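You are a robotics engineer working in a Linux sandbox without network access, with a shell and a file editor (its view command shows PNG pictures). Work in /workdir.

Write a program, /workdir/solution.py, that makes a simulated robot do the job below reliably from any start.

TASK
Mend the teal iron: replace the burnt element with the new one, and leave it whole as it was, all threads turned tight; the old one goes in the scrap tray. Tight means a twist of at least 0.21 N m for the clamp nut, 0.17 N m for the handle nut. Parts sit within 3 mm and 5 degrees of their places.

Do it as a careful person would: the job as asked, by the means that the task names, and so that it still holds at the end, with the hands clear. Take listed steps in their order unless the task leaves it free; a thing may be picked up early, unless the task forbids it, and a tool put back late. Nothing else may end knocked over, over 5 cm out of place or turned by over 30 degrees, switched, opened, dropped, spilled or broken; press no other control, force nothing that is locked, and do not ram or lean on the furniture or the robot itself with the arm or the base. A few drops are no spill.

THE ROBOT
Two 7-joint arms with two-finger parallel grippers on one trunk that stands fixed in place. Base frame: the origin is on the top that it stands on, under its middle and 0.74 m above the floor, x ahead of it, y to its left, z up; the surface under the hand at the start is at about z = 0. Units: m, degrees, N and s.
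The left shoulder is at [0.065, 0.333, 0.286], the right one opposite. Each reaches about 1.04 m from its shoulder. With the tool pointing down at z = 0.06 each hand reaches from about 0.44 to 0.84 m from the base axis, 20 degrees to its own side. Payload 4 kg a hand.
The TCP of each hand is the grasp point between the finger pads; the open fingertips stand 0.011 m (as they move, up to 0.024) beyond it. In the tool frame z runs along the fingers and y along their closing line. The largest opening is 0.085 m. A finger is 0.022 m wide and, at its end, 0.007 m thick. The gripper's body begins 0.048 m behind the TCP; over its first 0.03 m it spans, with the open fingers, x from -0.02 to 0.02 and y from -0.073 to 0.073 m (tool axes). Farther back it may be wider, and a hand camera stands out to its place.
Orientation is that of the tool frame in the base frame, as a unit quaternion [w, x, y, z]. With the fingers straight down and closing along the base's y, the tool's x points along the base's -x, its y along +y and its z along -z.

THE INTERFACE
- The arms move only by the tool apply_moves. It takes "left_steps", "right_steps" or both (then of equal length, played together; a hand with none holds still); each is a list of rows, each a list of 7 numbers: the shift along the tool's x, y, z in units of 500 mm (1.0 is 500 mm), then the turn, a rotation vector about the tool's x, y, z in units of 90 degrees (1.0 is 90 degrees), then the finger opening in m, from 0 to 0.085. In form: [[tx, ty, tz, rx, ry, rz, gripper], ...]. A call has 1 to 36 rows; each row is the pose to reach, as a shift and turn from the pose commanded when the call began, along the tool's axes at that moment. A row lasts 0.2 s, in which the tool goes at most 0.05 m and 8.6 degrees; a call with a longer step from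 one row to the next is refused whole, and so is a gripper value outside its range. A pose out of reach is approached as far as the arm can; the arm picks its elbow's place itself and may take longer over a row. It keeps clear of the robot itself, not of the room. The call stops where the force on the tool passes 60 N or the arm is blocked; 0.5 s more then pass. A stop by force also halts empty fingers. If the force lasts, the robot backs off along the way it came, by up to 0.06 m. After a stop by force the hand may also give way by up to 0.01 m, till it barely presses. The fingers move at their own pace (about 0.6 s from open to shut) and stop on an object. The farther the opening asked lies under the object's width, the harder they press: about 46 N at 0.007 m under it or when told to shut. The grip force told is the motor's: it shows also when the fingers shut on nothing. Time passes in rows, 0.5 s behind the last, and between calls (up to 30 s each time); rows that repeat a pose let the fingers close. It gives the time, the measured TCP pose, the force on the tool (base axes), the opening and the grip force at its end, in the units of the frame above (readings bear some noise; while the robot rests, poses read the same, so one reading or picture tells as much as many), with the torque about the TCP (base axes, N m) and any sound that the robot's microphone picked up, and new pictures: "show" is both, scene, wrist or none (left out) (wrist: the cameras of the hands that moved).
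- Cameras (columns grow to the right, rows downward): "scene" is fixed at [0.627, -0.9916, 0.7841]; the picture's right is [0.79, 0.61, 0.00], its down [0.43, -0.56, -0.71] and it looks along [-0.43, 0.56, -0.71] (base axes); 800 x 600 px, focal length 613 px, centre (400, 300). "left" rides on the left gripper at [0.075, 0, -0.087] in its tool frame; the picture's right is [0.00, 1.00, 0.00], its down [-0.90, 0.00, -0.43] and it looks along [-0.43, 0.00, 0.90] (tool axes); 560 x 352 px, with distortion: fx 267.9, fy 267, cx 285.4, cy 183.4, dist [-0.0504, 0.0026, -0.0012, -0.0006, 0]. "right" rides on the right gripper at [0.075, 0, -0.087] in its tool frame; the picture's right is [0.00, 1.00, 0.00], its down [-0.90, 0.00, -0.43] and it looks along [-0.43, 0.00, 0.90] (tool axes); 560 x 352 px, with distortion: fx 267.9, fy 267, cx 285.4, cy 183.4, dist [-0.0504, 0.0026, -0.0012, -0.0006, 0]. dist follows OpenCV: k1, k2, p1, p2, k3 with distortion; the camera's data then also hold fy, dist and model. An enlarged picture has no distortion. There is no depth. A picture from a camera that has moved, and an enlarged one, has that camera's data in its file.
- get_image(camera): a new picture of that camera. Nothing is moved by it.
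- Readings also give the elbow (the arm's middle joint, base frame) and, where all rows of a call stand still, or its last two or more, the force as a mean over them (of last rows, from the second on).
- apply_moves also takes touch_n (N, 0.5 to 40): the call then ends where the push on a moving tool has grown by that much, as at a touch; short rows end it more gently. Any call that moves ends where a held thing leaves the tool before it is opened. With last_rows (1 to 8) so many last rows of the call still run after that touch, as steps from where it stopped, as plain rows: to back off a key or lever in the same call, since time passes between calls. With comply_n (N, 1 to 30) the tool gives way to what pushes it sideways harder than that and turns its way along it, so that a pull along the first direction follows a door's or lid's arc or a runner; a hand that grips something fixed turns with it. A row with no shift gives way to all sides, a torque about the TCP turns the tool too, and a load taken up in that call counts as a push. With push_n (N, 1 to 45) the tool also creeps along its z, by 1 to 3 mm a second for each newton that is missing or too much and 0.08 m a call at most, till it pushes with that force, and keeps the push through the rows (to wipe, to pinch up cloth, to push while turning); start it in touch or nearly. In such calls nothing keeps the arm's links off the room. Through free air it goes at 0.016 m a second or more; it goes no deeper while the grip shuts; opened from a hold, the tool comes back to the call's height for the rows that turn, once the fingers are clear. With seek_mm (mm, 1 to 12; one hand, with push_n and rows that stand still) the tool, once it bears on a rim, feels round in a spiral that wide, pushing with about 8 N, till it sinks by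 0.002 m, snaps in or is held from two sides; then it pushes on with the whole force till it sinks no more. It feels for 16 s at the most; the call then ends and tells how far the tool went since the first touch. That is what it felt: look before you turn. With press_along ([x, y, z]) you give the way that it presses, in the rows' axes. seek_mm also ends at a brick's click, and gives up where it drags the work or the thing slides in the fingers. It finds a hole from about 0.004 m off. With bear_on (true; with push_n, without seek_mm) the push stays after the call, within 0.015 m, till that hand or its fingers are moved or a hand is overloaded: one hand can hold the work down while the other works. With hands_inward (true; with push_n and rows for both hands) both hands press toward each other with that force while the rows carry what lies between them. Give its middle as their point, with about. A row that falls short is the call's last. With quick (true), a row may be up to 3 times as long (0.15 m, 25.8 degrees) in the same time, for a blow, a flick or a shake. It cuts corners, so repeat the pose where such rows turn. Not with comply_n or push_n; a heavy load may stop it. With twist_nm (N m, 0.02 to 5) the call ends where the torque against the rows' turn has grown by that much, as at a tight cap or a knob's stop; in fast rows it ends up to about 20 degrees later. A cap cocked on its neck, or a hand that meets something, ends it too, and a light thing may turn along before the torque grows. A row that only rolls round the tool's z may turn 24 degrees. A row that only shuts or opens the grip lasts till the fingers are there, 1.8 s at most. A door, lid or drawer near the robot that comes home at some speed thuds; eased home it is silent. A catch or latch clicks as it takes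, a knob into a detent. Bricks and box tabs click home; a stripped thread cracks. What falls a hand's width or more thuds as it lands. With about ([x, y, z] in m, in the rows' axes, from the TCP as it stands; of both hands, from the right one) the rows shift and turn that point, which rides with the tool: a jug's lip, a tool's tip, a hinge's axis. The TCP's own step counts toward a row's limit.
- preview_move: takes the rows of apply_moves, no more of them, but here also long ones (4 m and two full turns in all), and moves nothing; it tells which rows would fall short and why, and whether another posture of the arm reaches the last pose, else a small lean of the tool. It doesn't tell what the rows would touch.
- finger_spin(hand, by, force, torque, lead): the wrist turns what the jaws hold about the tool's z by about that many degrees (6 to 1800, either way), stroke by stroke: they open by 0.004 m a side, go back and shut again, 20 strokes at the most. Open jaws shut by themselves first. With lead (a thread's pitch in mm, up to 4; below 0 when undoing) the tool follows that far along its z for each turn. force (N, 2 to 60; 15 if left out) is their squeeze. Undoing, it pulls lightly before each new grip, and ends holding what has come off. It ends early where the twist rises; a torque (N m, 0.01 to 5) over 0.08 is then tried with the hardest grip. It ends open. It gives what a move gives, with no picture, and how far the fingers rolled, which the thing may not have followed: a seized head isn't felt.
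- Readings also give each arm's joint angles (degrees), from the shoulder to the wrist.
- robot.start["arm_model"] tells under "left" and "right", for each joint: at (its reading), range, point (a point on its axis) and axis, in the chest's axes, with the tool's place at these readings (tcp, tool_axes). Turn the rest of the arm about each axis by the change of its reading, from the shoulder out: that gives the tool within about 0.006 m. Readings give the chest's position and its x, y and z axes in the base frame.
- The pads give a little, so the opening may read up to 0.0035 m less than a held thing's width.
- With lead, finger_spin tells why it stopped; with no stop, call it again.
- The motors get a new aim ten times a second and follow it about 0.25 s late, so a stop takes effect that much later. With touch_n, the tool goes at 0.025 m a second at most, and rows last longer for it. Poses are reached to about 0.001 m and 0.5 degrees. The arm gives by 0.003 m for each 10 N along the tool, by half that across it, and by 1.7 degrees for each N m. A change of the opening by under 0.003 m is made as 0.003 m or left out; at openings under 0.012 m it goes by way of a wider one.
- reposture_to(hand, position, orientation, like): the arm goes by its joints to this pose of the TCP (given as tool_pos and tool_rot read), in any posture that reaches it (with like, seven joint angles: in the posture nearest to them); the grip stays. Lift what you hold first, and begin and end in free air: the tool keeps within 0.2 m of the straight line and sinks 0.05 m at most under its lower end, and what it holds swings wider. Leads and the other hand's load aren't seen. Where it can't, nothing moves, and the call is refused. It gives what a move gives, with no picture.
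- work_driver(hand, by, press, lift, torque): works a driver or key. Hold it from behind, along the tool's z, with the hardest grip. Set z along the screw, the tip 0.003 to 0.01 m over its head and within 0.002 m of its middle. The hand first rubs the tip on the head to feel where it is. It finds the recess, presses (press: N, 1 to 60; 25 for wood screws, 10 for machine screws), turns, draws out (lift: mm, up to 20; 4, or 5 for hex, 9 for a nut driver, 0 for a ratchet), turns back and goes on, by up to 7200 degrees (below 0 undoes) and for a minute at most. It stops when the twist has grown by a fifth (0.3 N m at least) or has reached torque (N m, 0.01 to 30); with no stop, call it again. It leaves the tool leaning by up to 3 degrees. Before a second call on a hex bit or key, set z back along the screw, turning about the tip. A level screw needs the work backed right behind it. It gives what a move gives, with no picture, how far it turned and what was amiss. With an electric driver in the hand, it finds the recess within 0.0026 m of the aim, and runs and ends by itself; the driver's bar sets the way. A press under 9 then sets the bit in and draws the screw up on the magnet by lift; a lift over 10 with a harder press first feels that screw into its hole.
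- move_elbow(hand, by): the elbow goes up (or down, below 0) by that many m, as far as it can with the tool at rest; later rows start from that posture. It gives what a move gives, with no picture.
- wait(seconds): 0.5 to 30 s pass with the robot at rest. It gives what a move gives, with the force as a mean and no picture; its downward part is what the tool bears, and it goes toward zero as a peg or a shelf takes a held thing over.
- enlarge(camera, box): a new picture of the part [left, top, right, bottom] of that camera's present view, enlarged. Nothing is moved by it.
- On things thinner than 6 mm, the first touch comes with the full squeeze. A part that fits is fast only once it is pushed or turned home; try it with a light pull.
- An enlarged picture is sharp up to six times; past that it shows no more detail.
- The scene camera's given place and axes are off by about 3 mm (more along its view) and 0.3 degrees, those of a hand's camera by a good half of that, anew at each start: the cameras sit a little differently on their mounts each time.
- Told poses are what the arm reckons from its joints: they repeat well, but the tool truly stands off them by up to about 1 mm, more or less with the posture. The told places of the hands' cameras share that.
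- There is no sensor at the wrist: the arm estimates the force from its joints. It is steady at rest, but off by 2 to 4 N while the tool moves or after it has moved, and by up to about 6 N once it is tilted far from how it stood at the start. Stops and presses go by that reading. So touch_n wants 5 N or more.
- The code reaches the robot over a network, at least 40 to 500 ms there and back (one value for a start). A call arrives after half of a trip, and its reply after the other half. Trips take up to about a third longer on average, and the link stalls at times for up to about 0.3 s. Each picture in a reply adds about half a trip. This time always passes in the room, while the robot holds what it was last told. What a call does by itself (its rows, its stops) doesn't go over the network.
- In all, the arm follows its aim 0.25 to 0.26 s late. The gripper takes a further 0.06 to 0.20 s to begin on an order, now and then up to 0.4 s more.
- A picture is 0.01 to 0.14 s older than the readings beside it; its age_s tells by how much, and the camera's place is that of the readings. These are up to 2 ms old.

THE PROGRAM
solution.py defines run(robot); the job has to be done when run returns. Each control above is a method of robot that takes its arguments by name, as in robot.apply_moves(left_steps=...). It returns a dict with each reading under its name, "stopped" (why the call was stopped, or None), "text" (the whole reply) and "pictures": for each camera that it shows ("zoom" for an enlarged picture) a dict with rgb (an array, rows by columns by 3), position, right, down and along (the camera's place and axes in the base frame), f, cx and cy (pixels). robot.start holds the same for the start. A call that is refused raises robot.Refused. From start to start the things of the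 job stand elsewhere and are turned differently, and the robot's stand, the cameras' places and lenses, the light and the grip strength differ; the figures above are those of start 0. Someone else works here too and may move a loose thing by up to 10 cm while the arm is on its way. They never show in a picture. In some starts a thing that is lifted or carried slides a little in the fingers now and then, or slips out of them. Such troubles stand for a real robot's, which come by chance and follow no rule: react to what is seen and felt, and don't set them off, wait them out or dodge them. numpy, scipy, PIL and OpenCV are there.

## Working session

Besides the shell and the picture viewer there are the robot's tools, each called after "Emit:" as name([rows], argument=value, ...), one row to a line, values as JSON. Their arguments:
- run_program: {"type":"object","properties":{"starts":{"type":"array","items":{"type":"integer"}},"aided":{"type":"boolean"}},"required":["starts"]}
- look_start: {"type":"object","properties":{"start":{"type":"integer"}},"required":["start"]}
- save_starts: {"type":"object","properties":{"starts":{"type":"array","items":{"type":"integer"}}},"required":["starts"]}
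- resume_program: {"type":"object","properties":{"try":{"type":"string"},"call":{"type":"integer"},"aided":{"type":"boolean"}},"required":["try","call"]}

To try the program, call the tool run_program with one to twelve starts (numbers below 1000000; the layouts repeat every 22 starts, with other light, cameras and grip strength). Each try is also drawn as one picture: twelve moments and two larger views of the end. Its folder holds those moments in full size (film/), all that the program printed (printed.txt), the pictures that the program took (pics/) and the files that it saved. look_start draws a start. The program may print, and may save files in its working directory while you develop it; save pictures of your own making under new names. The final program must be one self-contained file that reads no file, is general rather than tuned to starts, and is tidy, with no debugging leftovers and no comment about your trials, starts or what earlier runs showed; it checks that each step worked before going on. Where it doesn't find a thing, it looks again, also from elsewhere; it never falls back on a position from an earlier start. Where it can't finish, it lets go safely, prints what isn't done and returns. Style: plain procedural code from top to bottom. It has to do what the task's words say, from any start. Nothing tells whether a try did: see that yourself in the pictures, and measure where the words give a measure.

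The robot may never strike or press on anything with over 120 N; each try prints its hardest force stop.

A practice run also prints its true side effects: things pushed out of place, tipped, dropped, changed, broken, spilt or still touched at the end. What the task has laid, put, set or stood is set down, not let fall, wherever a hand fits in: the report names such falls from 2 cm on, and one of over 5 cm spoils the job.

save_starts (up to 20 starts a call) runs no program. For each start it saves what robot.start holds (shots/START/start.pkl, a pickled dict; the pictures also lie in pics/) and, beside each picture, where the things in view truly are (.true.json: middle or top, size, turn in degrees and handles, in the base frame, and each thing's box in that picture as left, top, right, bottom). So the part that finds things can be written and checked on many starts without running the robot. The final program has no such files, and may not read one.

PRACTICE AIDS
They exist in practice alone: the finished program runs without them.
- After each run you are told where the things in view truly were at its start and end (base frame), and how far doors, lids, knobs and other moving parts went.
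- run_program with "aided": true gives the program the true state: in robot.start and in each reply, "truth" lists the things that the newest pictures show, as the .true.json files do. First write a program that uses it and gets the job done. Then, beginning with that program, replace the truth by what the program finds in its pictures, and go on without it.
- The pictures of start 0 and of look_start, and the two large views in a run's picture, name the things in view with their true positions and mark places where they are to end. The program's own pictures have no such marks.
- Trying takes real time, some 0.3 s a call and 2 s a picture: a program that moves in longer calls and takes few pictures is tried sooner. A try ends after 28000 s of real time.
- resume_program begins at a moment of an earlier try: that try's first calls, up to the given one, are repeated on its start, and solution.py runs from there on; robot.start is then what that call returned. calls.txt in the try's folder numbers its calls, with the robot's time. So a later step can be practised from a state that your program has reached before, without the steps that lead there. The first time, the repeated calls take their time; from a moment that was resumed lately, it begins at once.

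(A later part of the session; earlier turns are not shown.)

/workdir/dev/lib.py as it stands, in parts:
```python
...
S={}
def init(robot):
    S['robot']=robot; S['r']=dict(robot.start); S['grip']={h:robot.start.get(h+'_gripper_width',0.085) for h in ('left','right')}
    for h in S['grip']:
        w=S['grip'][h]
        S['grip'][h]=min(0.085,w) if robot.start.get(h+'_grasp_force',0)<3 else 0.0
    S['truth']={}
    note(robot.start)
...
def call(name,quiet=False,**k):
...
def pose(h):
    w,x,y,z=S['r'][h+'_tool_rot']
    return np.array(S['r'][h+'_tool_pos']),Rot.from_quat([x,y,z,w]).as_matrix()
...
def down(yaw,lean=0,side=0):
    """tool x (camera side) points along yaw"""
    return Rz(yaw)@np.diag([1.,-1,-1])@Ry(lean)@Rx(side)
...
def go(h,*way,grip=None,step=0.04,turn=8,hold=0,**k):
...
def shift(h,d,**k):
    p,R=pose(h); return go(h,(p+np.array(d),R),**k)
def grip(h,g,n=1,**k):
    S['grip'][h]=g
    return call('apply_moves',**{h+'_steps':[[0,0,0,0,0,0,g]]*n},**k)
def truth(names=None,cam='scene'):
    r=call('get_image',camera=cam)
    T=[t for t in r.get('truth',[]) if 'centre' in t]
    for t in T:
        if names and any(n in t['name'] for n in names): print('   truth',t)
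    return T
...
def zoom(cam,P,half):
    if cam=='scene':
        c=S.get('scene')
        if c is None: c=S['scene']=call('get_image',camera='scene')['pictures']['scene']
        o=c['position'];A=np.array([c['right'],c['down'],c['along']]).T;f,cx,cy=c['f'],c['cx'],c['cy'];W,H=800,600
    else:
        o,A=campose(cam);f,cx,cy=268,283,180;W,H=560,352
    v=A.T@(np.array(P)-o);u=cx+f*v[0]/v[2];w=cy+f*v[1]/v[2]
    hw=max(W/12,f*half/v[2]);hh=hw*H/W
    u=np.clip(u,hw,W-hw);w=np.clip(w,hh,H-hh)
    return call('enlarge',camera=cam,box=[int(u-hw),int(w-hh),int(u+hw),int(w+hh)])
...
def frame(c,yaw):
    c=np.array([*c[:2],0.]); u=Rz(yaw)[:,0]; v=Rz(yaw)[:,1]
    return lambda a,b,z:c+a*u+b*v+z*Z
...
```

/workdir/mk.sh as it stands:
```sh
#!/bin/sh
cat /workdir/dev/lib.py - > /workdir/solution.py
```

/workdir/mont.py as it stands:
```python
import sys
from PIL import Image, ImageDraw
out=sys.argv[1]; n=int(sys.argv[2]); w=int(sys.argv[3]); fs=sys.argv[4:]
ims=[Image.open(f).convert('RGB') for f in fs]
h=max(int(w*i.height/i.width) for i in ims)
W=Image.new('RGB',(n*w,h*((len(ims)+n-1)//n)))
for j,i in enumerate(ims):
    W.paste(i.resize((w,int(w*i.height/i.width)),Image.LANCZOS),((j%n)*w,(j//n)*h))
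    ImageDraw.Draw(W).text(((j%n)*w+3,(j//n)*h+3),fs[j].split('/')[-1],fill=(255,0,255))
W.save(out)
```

View /workdir/pics/m.png

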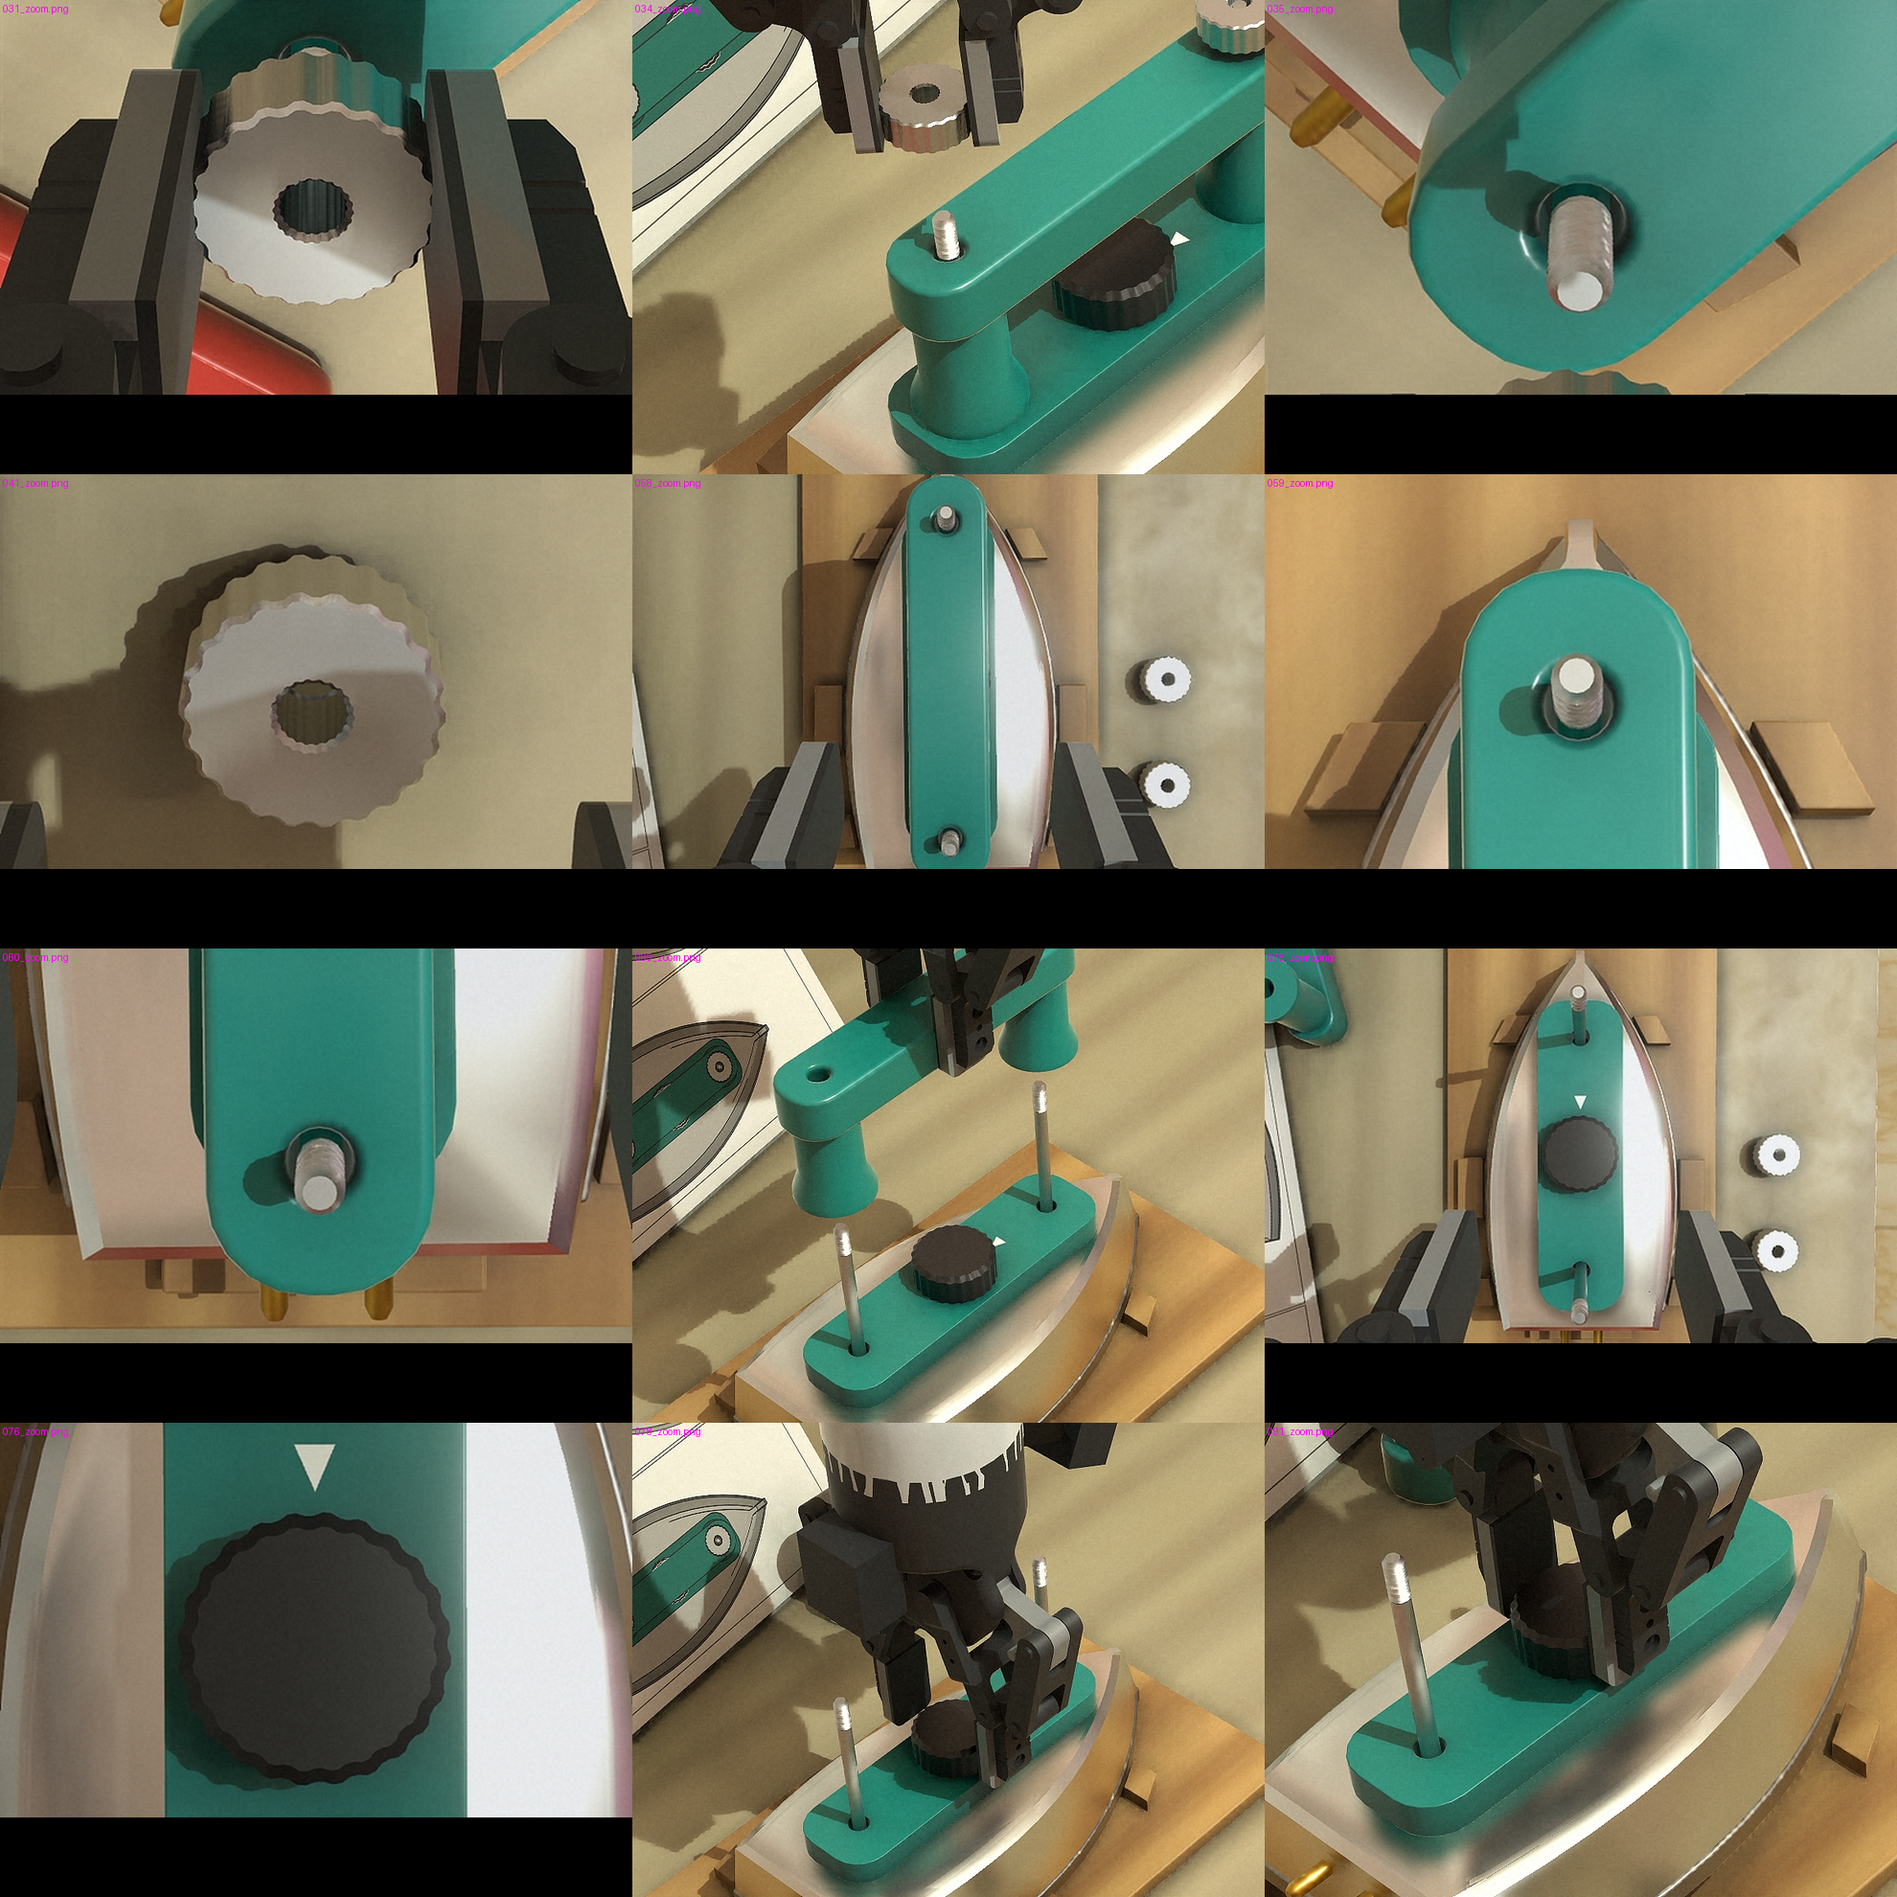

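```bash
cd /workdir; grep -n "" runs/007_start3/calls.txt | tail -18; sed -i 's/if not l.startswith((.left_.,.right_.,.time.,.chest.))\]/if not l.startswith(("left_","right_","time","chest","left joints","right joints"))]/' dev/lib.py; grep -n extra= dev/lib.py; sed -i 's/hw=max(W\/12,f\*half\/v\[2\]);/hw=min(W\/2,max(W\/12,f*half\/v[2]));/' dev/lib.py
./mk.sh <<'E'
def run(robot):
    init(robot); h='right'
    F=frame((0.4895,-0.277),135)
    R=down(135,45); print(R)
    tip=F(0.04,0,0.062)
    p=tip-R[:,2]*0.024+Z*0.009
    r=call('reposture_to',hand='left',position=list(p-R[:,2]*0.12),orientation=list(np.roll(Rot.from_matrix(R).as_quat(),1)))
    go('left',(p-R[:,2]*0.1,R),grip=0.018,hold=2)
    zoom('scene',F(0,0,0.12),0.25)
    go('left',(p+Z*0.005,R),hold=2,touch_n=10)
    go('left',(p-Z*0.01,R),touch_n=10,step=0.002)
    zoom('scene',F(0,0,0.12),0.13)
    shift('left',(0,0,-0.004),hold=2)
    grip(h,0)
    for i in range(10):
        shift(h,(0,0,0.004),hold=2)
        print('    left F',S['r']['left_wrist_force'],S['r']['left_tool_pos'])
        if i>1 and S['r']['right_wrist_force'][2]>-4: break
    truth(['iron','knob','sole'])
    zoom('scene',F(0,0,0.08),0.05)
E
```

```text
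62:62 476.0 s apply_moves
63:63 476.1 s enlarge
64:64 476.2 s enlarge
65:65 483.0 s apply_moves
66:66 483.1 s enlarge
67:67 484.9 s apply_moves
68:68 486.1 s apply_moves
69:69 487.3 s apply_moves
70:70 488.5 s apply_moves
71:71 489.7 s apply_moves
72:72 490.9 s apply_moves
73:73 492.1 s apply_moves
74:74 493.3 s apply_moves
75:75 494.5 s apply_moves
76:76 495.7 s apply_moves
77:77 496.9 s apply_moves
78:78 497.0 s get_image
79:79 497.2 s enlarge
23:        extra=[l for l in r['text'].split('\n') if not l.startswith(("left_","right_","time","chest","left joints","right joints"))]
```

```bash
cd /workdir; sed -i 's/R=down(135,45)/R=down(135,-45)/; s/position=list(p-R\[:,2\]\*0.12),orientation=list(np.roll(Rot.from_matrix(R).as_quat(),1))/position=(p-R[:,2]*0.12).tolist(),orientation=np.roll(Rot.from_matrix(R).as_quat(),1).tolist()/' solution.py
```

```text
(no output)
```

Emit:
resume_program(try="runs/007_start3", call=65, aided=true)

```text
start 3: the program ran to its end; ended at 493 s after 14 calls; force stops 0; side effects: none; picture: runs/008_start3/film.png
truly, at the start (base frame, m): new element middle [0.363, -0.026, 0.012], turned -77.0 degrees; iron hood middle [0.487, -0.274, 0.039], turned 135.0 degrees; iron handle middle [0.489, -0.277, 0.091], turned 135.0 degrees; heat knob middle [0.489, -0.277, 0.069], turned 135.0 degrees; handle nut middle [0.53, -0.317, 0.127], turned 135.0 degrees; handle nut middle [0.449, -0.237, 0.127], turned 135.0 degrees; scrap tray top [0.682, -0.426, 0.004], turned 145.0 degrees; leaflet middle [0.383, -0.53, 0.133], turned 144.0 degrees; soleplate middle [0.481, -0.269, 0.07], turned 135.0 degrees; blue reel middle [0.262, 0.092, 0.021], turned -45.0 degrees; scrap tray middle [0.682, -0.426, 0.011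], turned 145.0 degrees; reel pin middle [0.205, -0.056, 0.044], turned -45.0 degrees; grip pillar middle [0.707, -0.608, 0.023], turned -45.0 degrees; yellow reel middle [0.209, 0.039, 0.021], turned -45.0 degrees; wooden grip middle [0.672, -0.693, 0.012], turned 135.0 degrees; reel pin middle [0.17, -0.021, 0.044], turned -45.0 degrees
truly, at the end (base frame, m): new element middle [0.363, -0.026, 0.012], turned -77.0 degrees; iron hood middle [0.487, -0.276, 0.039], turned 136.0 degrees; iron handle middle [0.22, -0.246, 0.015], turned 113.0 degrees; heat knob middle [0.489, -0.277, 0.069], turned 135.0 degrees; handle nut middle [0.611, -0.236, 0.007], turned 90.0 degrees; handle nut middle [0.572, -0.195, 0.007], turned 133.0 degrees; scrap tray top [0.682, -0.426, 0.004], turned 145.0 degrees; soleplate middle [0.481, -0.269, 0.07], turned 135.0 degrees; leaflet middle [0.383, -0.53, 0.133], turned 144.0 degrees; reel pin middle [0.205, -0.056, 0.044], turned -45.0 degrees; scrap tray middle [0.682, -0.426, 0.011], turned 145.0 degrees; reel pin middle [0.17, -0.021, 0.044], turned -45.0 degrees; yellow reel middle [0.209, 0.039, 0.021], turned -45.0 degrees; blue reel middle [0.262, 0.092, 0.021], turned -45.0 degrees; reel pin middle [0.134, 0.014, 0.044], turned -45.0 degrees; grip pillar middle [0.707, -0.608, 0.023], turned -45.0 degrees
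row's line, as far along as the tool got ['stops so far: 2', "stopped in row 1 (left hand): the force on the tool changed by as much as was asked (hand on the other arm); the commanded pose now lies on the row's line, as far along as the tool got"]
[486.1] apply_moves {'touch_n': 10} pos [0.4396, -0.2274, 0.0915] F [-1.2, 1.7, 0.5] T [-0.2, 0.02, -0.04] w 0.0184 g 0.5 q [84.9, 50.7, 38.1, 104.7, 41.4, -17.2, 110.6] stop stopped in row 36 (left hand): the force on the tool changed by as much as was asked (hand on the other arm); the commanded pose now lies on the row's line, as far along as the tool got ['stops so far: 2', "stopped in row 36 (left hand): the force on the tool changed by as much as was asked (hand on the other arm); the commanded pose now lies on the row's line, as far along as the tool got"]
[487.4] apply_moves {} pos [0.4403, -0.2274, 0.0885] F [-1.5, 2.1, 2.3] T [-0.11, 0.08, 0.07] w 0.0184 g 0.2 q [85.0, 51.2, 38.4, 104.7, 41.0, -17.7, 110.7] stop None ['stops so far: 2']
[488.8] apply_moves {} pos [0.4351, -0.2806, 0.0826] F [0.3, -0.6, 1.8] T [0.14, -0.01, 0.11] w 0.0 g 37.9 q [-37.4, 55.3, -73.2, 115.1, 60.7, 62.1, 68.6] stop None ['stops so far: 2']
[490.0] apply_moves {} pos [0.4349, -0.2808, 0.0871] F [1.5, -2.2, -0.1] T [0.3, 0.19, -0.01] w 0.0 g 38.3 q [-37.6, 54.8, -73.7, 114.9, 60.0, 62.5, 68.9] stop None ['stops so far: 2']
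    left F [0.0, 0.8, 1.6] [0.4407, -0.2276, 0.0882]
[491.2] apply_moves {} pos [0.435, -0.2808, 0.091] F [0.3, -1.3, 0.9] T [0.18, 0.1, 0.03] w 0.0 g 38.5 q [-37.8, 54.5, -74.1, 114.6, 59.5, 62.9, 69.3] stop None ['stops so far: 2']
    left F [0.0, 0.8, 1.5] [0.4407, -0.2276, 0.0882]
[492.4] apply_moves {} pos [0.435, -0.2807, 0.095] F [1.1, -0.3, 0.7] T [0.03, 0.15, 0.13] w 0.0 g 38.2 q [-38.0, 54.1, -74.5, 114.4, 58.9, 63.2, 69.7] stop None ['stops so far: 2']
    left F [0.0, 0.8, 1.5] [0.4407, -0.2276, 0.0882]
   truth {'name': 'iron hood', 'centre': [0.487, -0.276, 0.039], 'size': [0.22, 0.109, 0.046], 'yaw': 136.0, 'tilt': 0, 'foot_top_z': [0.016, 0.062]}
   truth {'name': 'iron handle', 'centre': [0.22, -0.246, 0.015], 'size': [0.148, 0.029, 0.058], 'yaw': 113.0, 'tilt': 90, 'foot_top_z': [0.0, 0.029]}
   truth {'name': 'heat knob', 'centre': [0.489, -0.277, 0.069], 'size': [0.036, 0.036, 0.014], 'yaw': 135.0, 'tilt': 0, 'foot_top_z': [0.062, 0.076]}
   truth {'name': 'soleplate', 'centre': [0.481, -0.269, 0.07], 'size': [0.209, 0.112, 0.124], 'yaw': 135.0, 'tilt': 0, 'foot_top_z': [0.008, 0.132]}
```

```bash
cd /workdir; d=$(ls -d runs/* | tail -1); cut -c1-330 $d/printed.txt; python3 mont.py pics/m.png 3 660 $(ls $d/pics/*_zoom.png | sort | tail -3)
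```

```text
[[-0.5     0.7071  0.5   ]
 [ 0.5     0.7071 -0.5   ]
 [-0.7071  0.     -0.7071]]
REFUSED reposture_to it found no way there; nothing moved
[475.6] apply_moves {} pos [0.3984, -0.1871, 0.159] F [-2.2, 2.1, 0.2] T [-0.21, -0.01, -0.06] w 0.0184 g 0.5 q [90.3, 37.7, 39.9, 113.8, 43.9, -12.2, 112.4] stop None ['stops so far: 2']
[477.8] apply_moves {'touch_n': 10} pos [0.4078, -0.1954, 0.1431] F [-1.1, 1.8, -0.1] T [-0.29, -0.23, 0.0] w 0.0184 g 0.0 q [89.1, 41.0, 40.1, 112.4, 43.2, -14.9, 112.5] stop stopped in row 1 (left hand): the force on the tool changed by as much as was asked (hand on the other arm); the commanded pose now lies on the row's line
[486.1] apply_moves {'touch_n': 10} pos [0.4396, -0.2274, 0.0915] F [-1.2, 1.7, 0.5] T [-0.2, 0.02, -0.04] w 0.0184 g 0.5 q [84.9, 50.7, 38.1, 104.7, 41.4, -17.2, 110.6] stop stopped in row 36 (left hand): the force on the tool changed by as much as was asked (hand on the other arm); the commanded pose now lies on the row's line
[487.4] apply_moves {} pos [0.4403, -0.2274, 0.0885] F [-1.5, 2.1, 2.3] T [-0.11, 0.08, 0.07] w 0.0184 g 0.2 q [85.0, 51.2, 38.4, 104.7, 41.0, -17.7, 110.7] stop None ['stops so far: 2']
[488.8] apply_moves {} pos [0.4351, -0.2806, 0.0826] F [0.3, -0.6, 1.8] T [0.14, -0.01, 0.11] w 0.0 g 37.9 q [-37.4, 55.3, -73.2, 115.1, 60.7, 62.1, 68.6] stop None ['stops so far: 2']
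[490.0] apply_moves {} pos [0.4349, -0.2808, 0.0871] F [1.5, -2.2, -0.1] T [0.3, 0.19, -0.01] w 0.0 g 38.3 q [-37.6, 54.8, -73.7, 114.9, 60.0, 62.5, 68.9] stop None ['stops so far: 2']
    left F [0.0, 0.8, 1.6] [0.4407, -0.2276, 0.0882]
[491.2] apply_moves {} pos [0.435, -0.2808, 0.091] F [0.3, -1.3, 0.9] T [0.18, 0.1, 0.03] w 0.0 g 38.5 q [-37.8, 54.5, -74.1, 114.6, 59.5, 62.9, 69.3] stop None ['stops so far: 2']
    left F [0.0, 0.8, 1.5] [0.4407, -0.2276, 0.0882]
[492.4] apply_moves {} pos [0.435, -0.2807, 0.095] F [1.1, -0.3, 0.7] T [0.03, 0.15, 0.13] w 0.0 g 38.2 q [-38.0, 54.1, -74.5, 114.4, 58.9, 63.2, 69.7] stop None ['stops so far: 2']
    left F [0.0, 0.8, 1.5] [0.4407, -0.2276, 0.0882]
   truth {'name': 'iron hood', 'centre': [0.487, -0.276, 0.039], 'size': [0.22, 0.109, 0.046], 'yaw': 136.0, 'tilt': 0, 'foot_top_z': [0.016, 0.062]}
   truth {'name': 'iron handle', 'centre': [0.22, -0.246, 0.015], 'size': [0.148, 0.029, 0.058], 'yaw': 113.0, 'tilt': 90, 'foot_top_z': [0.0, 0.029]}
   truth {'name': 'heat knob', 'centre': [0.489, -0.277, 0.069], 'size': [0.036, 0.036, 0.014], 'yaw': 135.0, 'tilt': 0, 'foot_top_z': [0.062, 0.076]}
   truth {'name': 'soleplate', 'centre': [0.481, -0.269, 0.07], 'size': [0.209, 0.112, 0.124], 'yaw': 135.0, 'tilt': 0, 'foot_top_z': [0.008, 0.132]}
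```

View /workdir/pics/m.png

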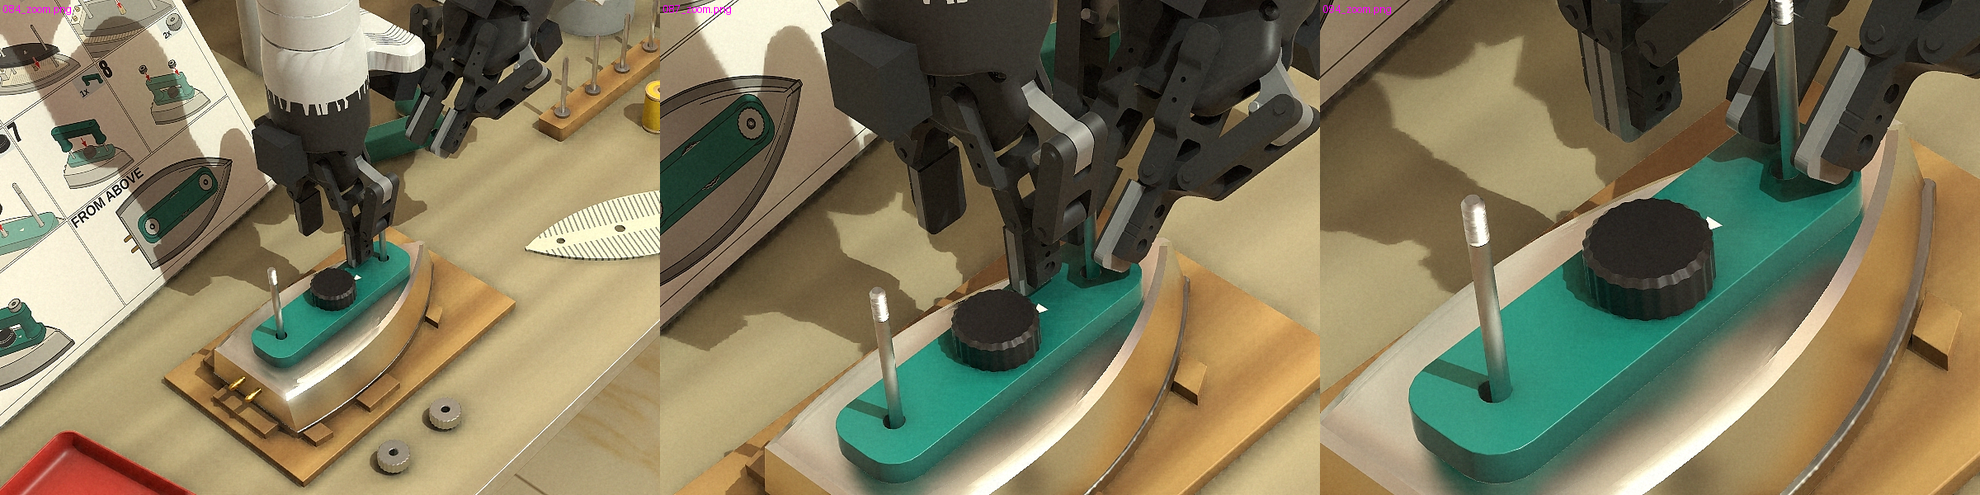

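```bash
cd /workdir; ./mk.sh <<'E'
def run(robot):
    init(robot); h='right'; t0=time.time()
    def lap(s): print('WALL',s,round(time.time()-t0,1),time.strftime('%H:%M:%S'))
    lap('start')
    call('wait',seconds=10); lap('wait10')
    p,R=pose(h)
    q7=S['r']['right_joint angles'][6]
    for sgn,quick in ((1,0),(-1,0),(1,1),(-1,1)):
        n=5
        call('apply_moves',right_steps=[[0,0,0,0,0,sgn*23.9*(i+1)/90,0.085] for i in range(n)],quick=bool(quick))
    lap('roll')
    for g in (0.085,0.04,0.025,0.0):
        grip(h,g)
        zoom('scene',p+Z*0.09,0.17)
    go(h,(p,down(270)),grip=0.085)
    for g in (0.085,0.04,0.025,0.0):
        grip(h,g)
        zoom('scene',p+Z*0.09,0.17)
    lap('zooms')
    for i in range(5): call('get_image',camera='right')
    lap('images')
    for i in range(5): call('enlarge',camera='right',box=[100,100,300,226])
    lap('enl')
    for i in range(5): call('preview_move',right_steps=[[0.1,0,0,0,0,0,0.05]],quiet=True)
    print(S['r']['text'])
    lap('prev')
E
```

```text
(no output)
```

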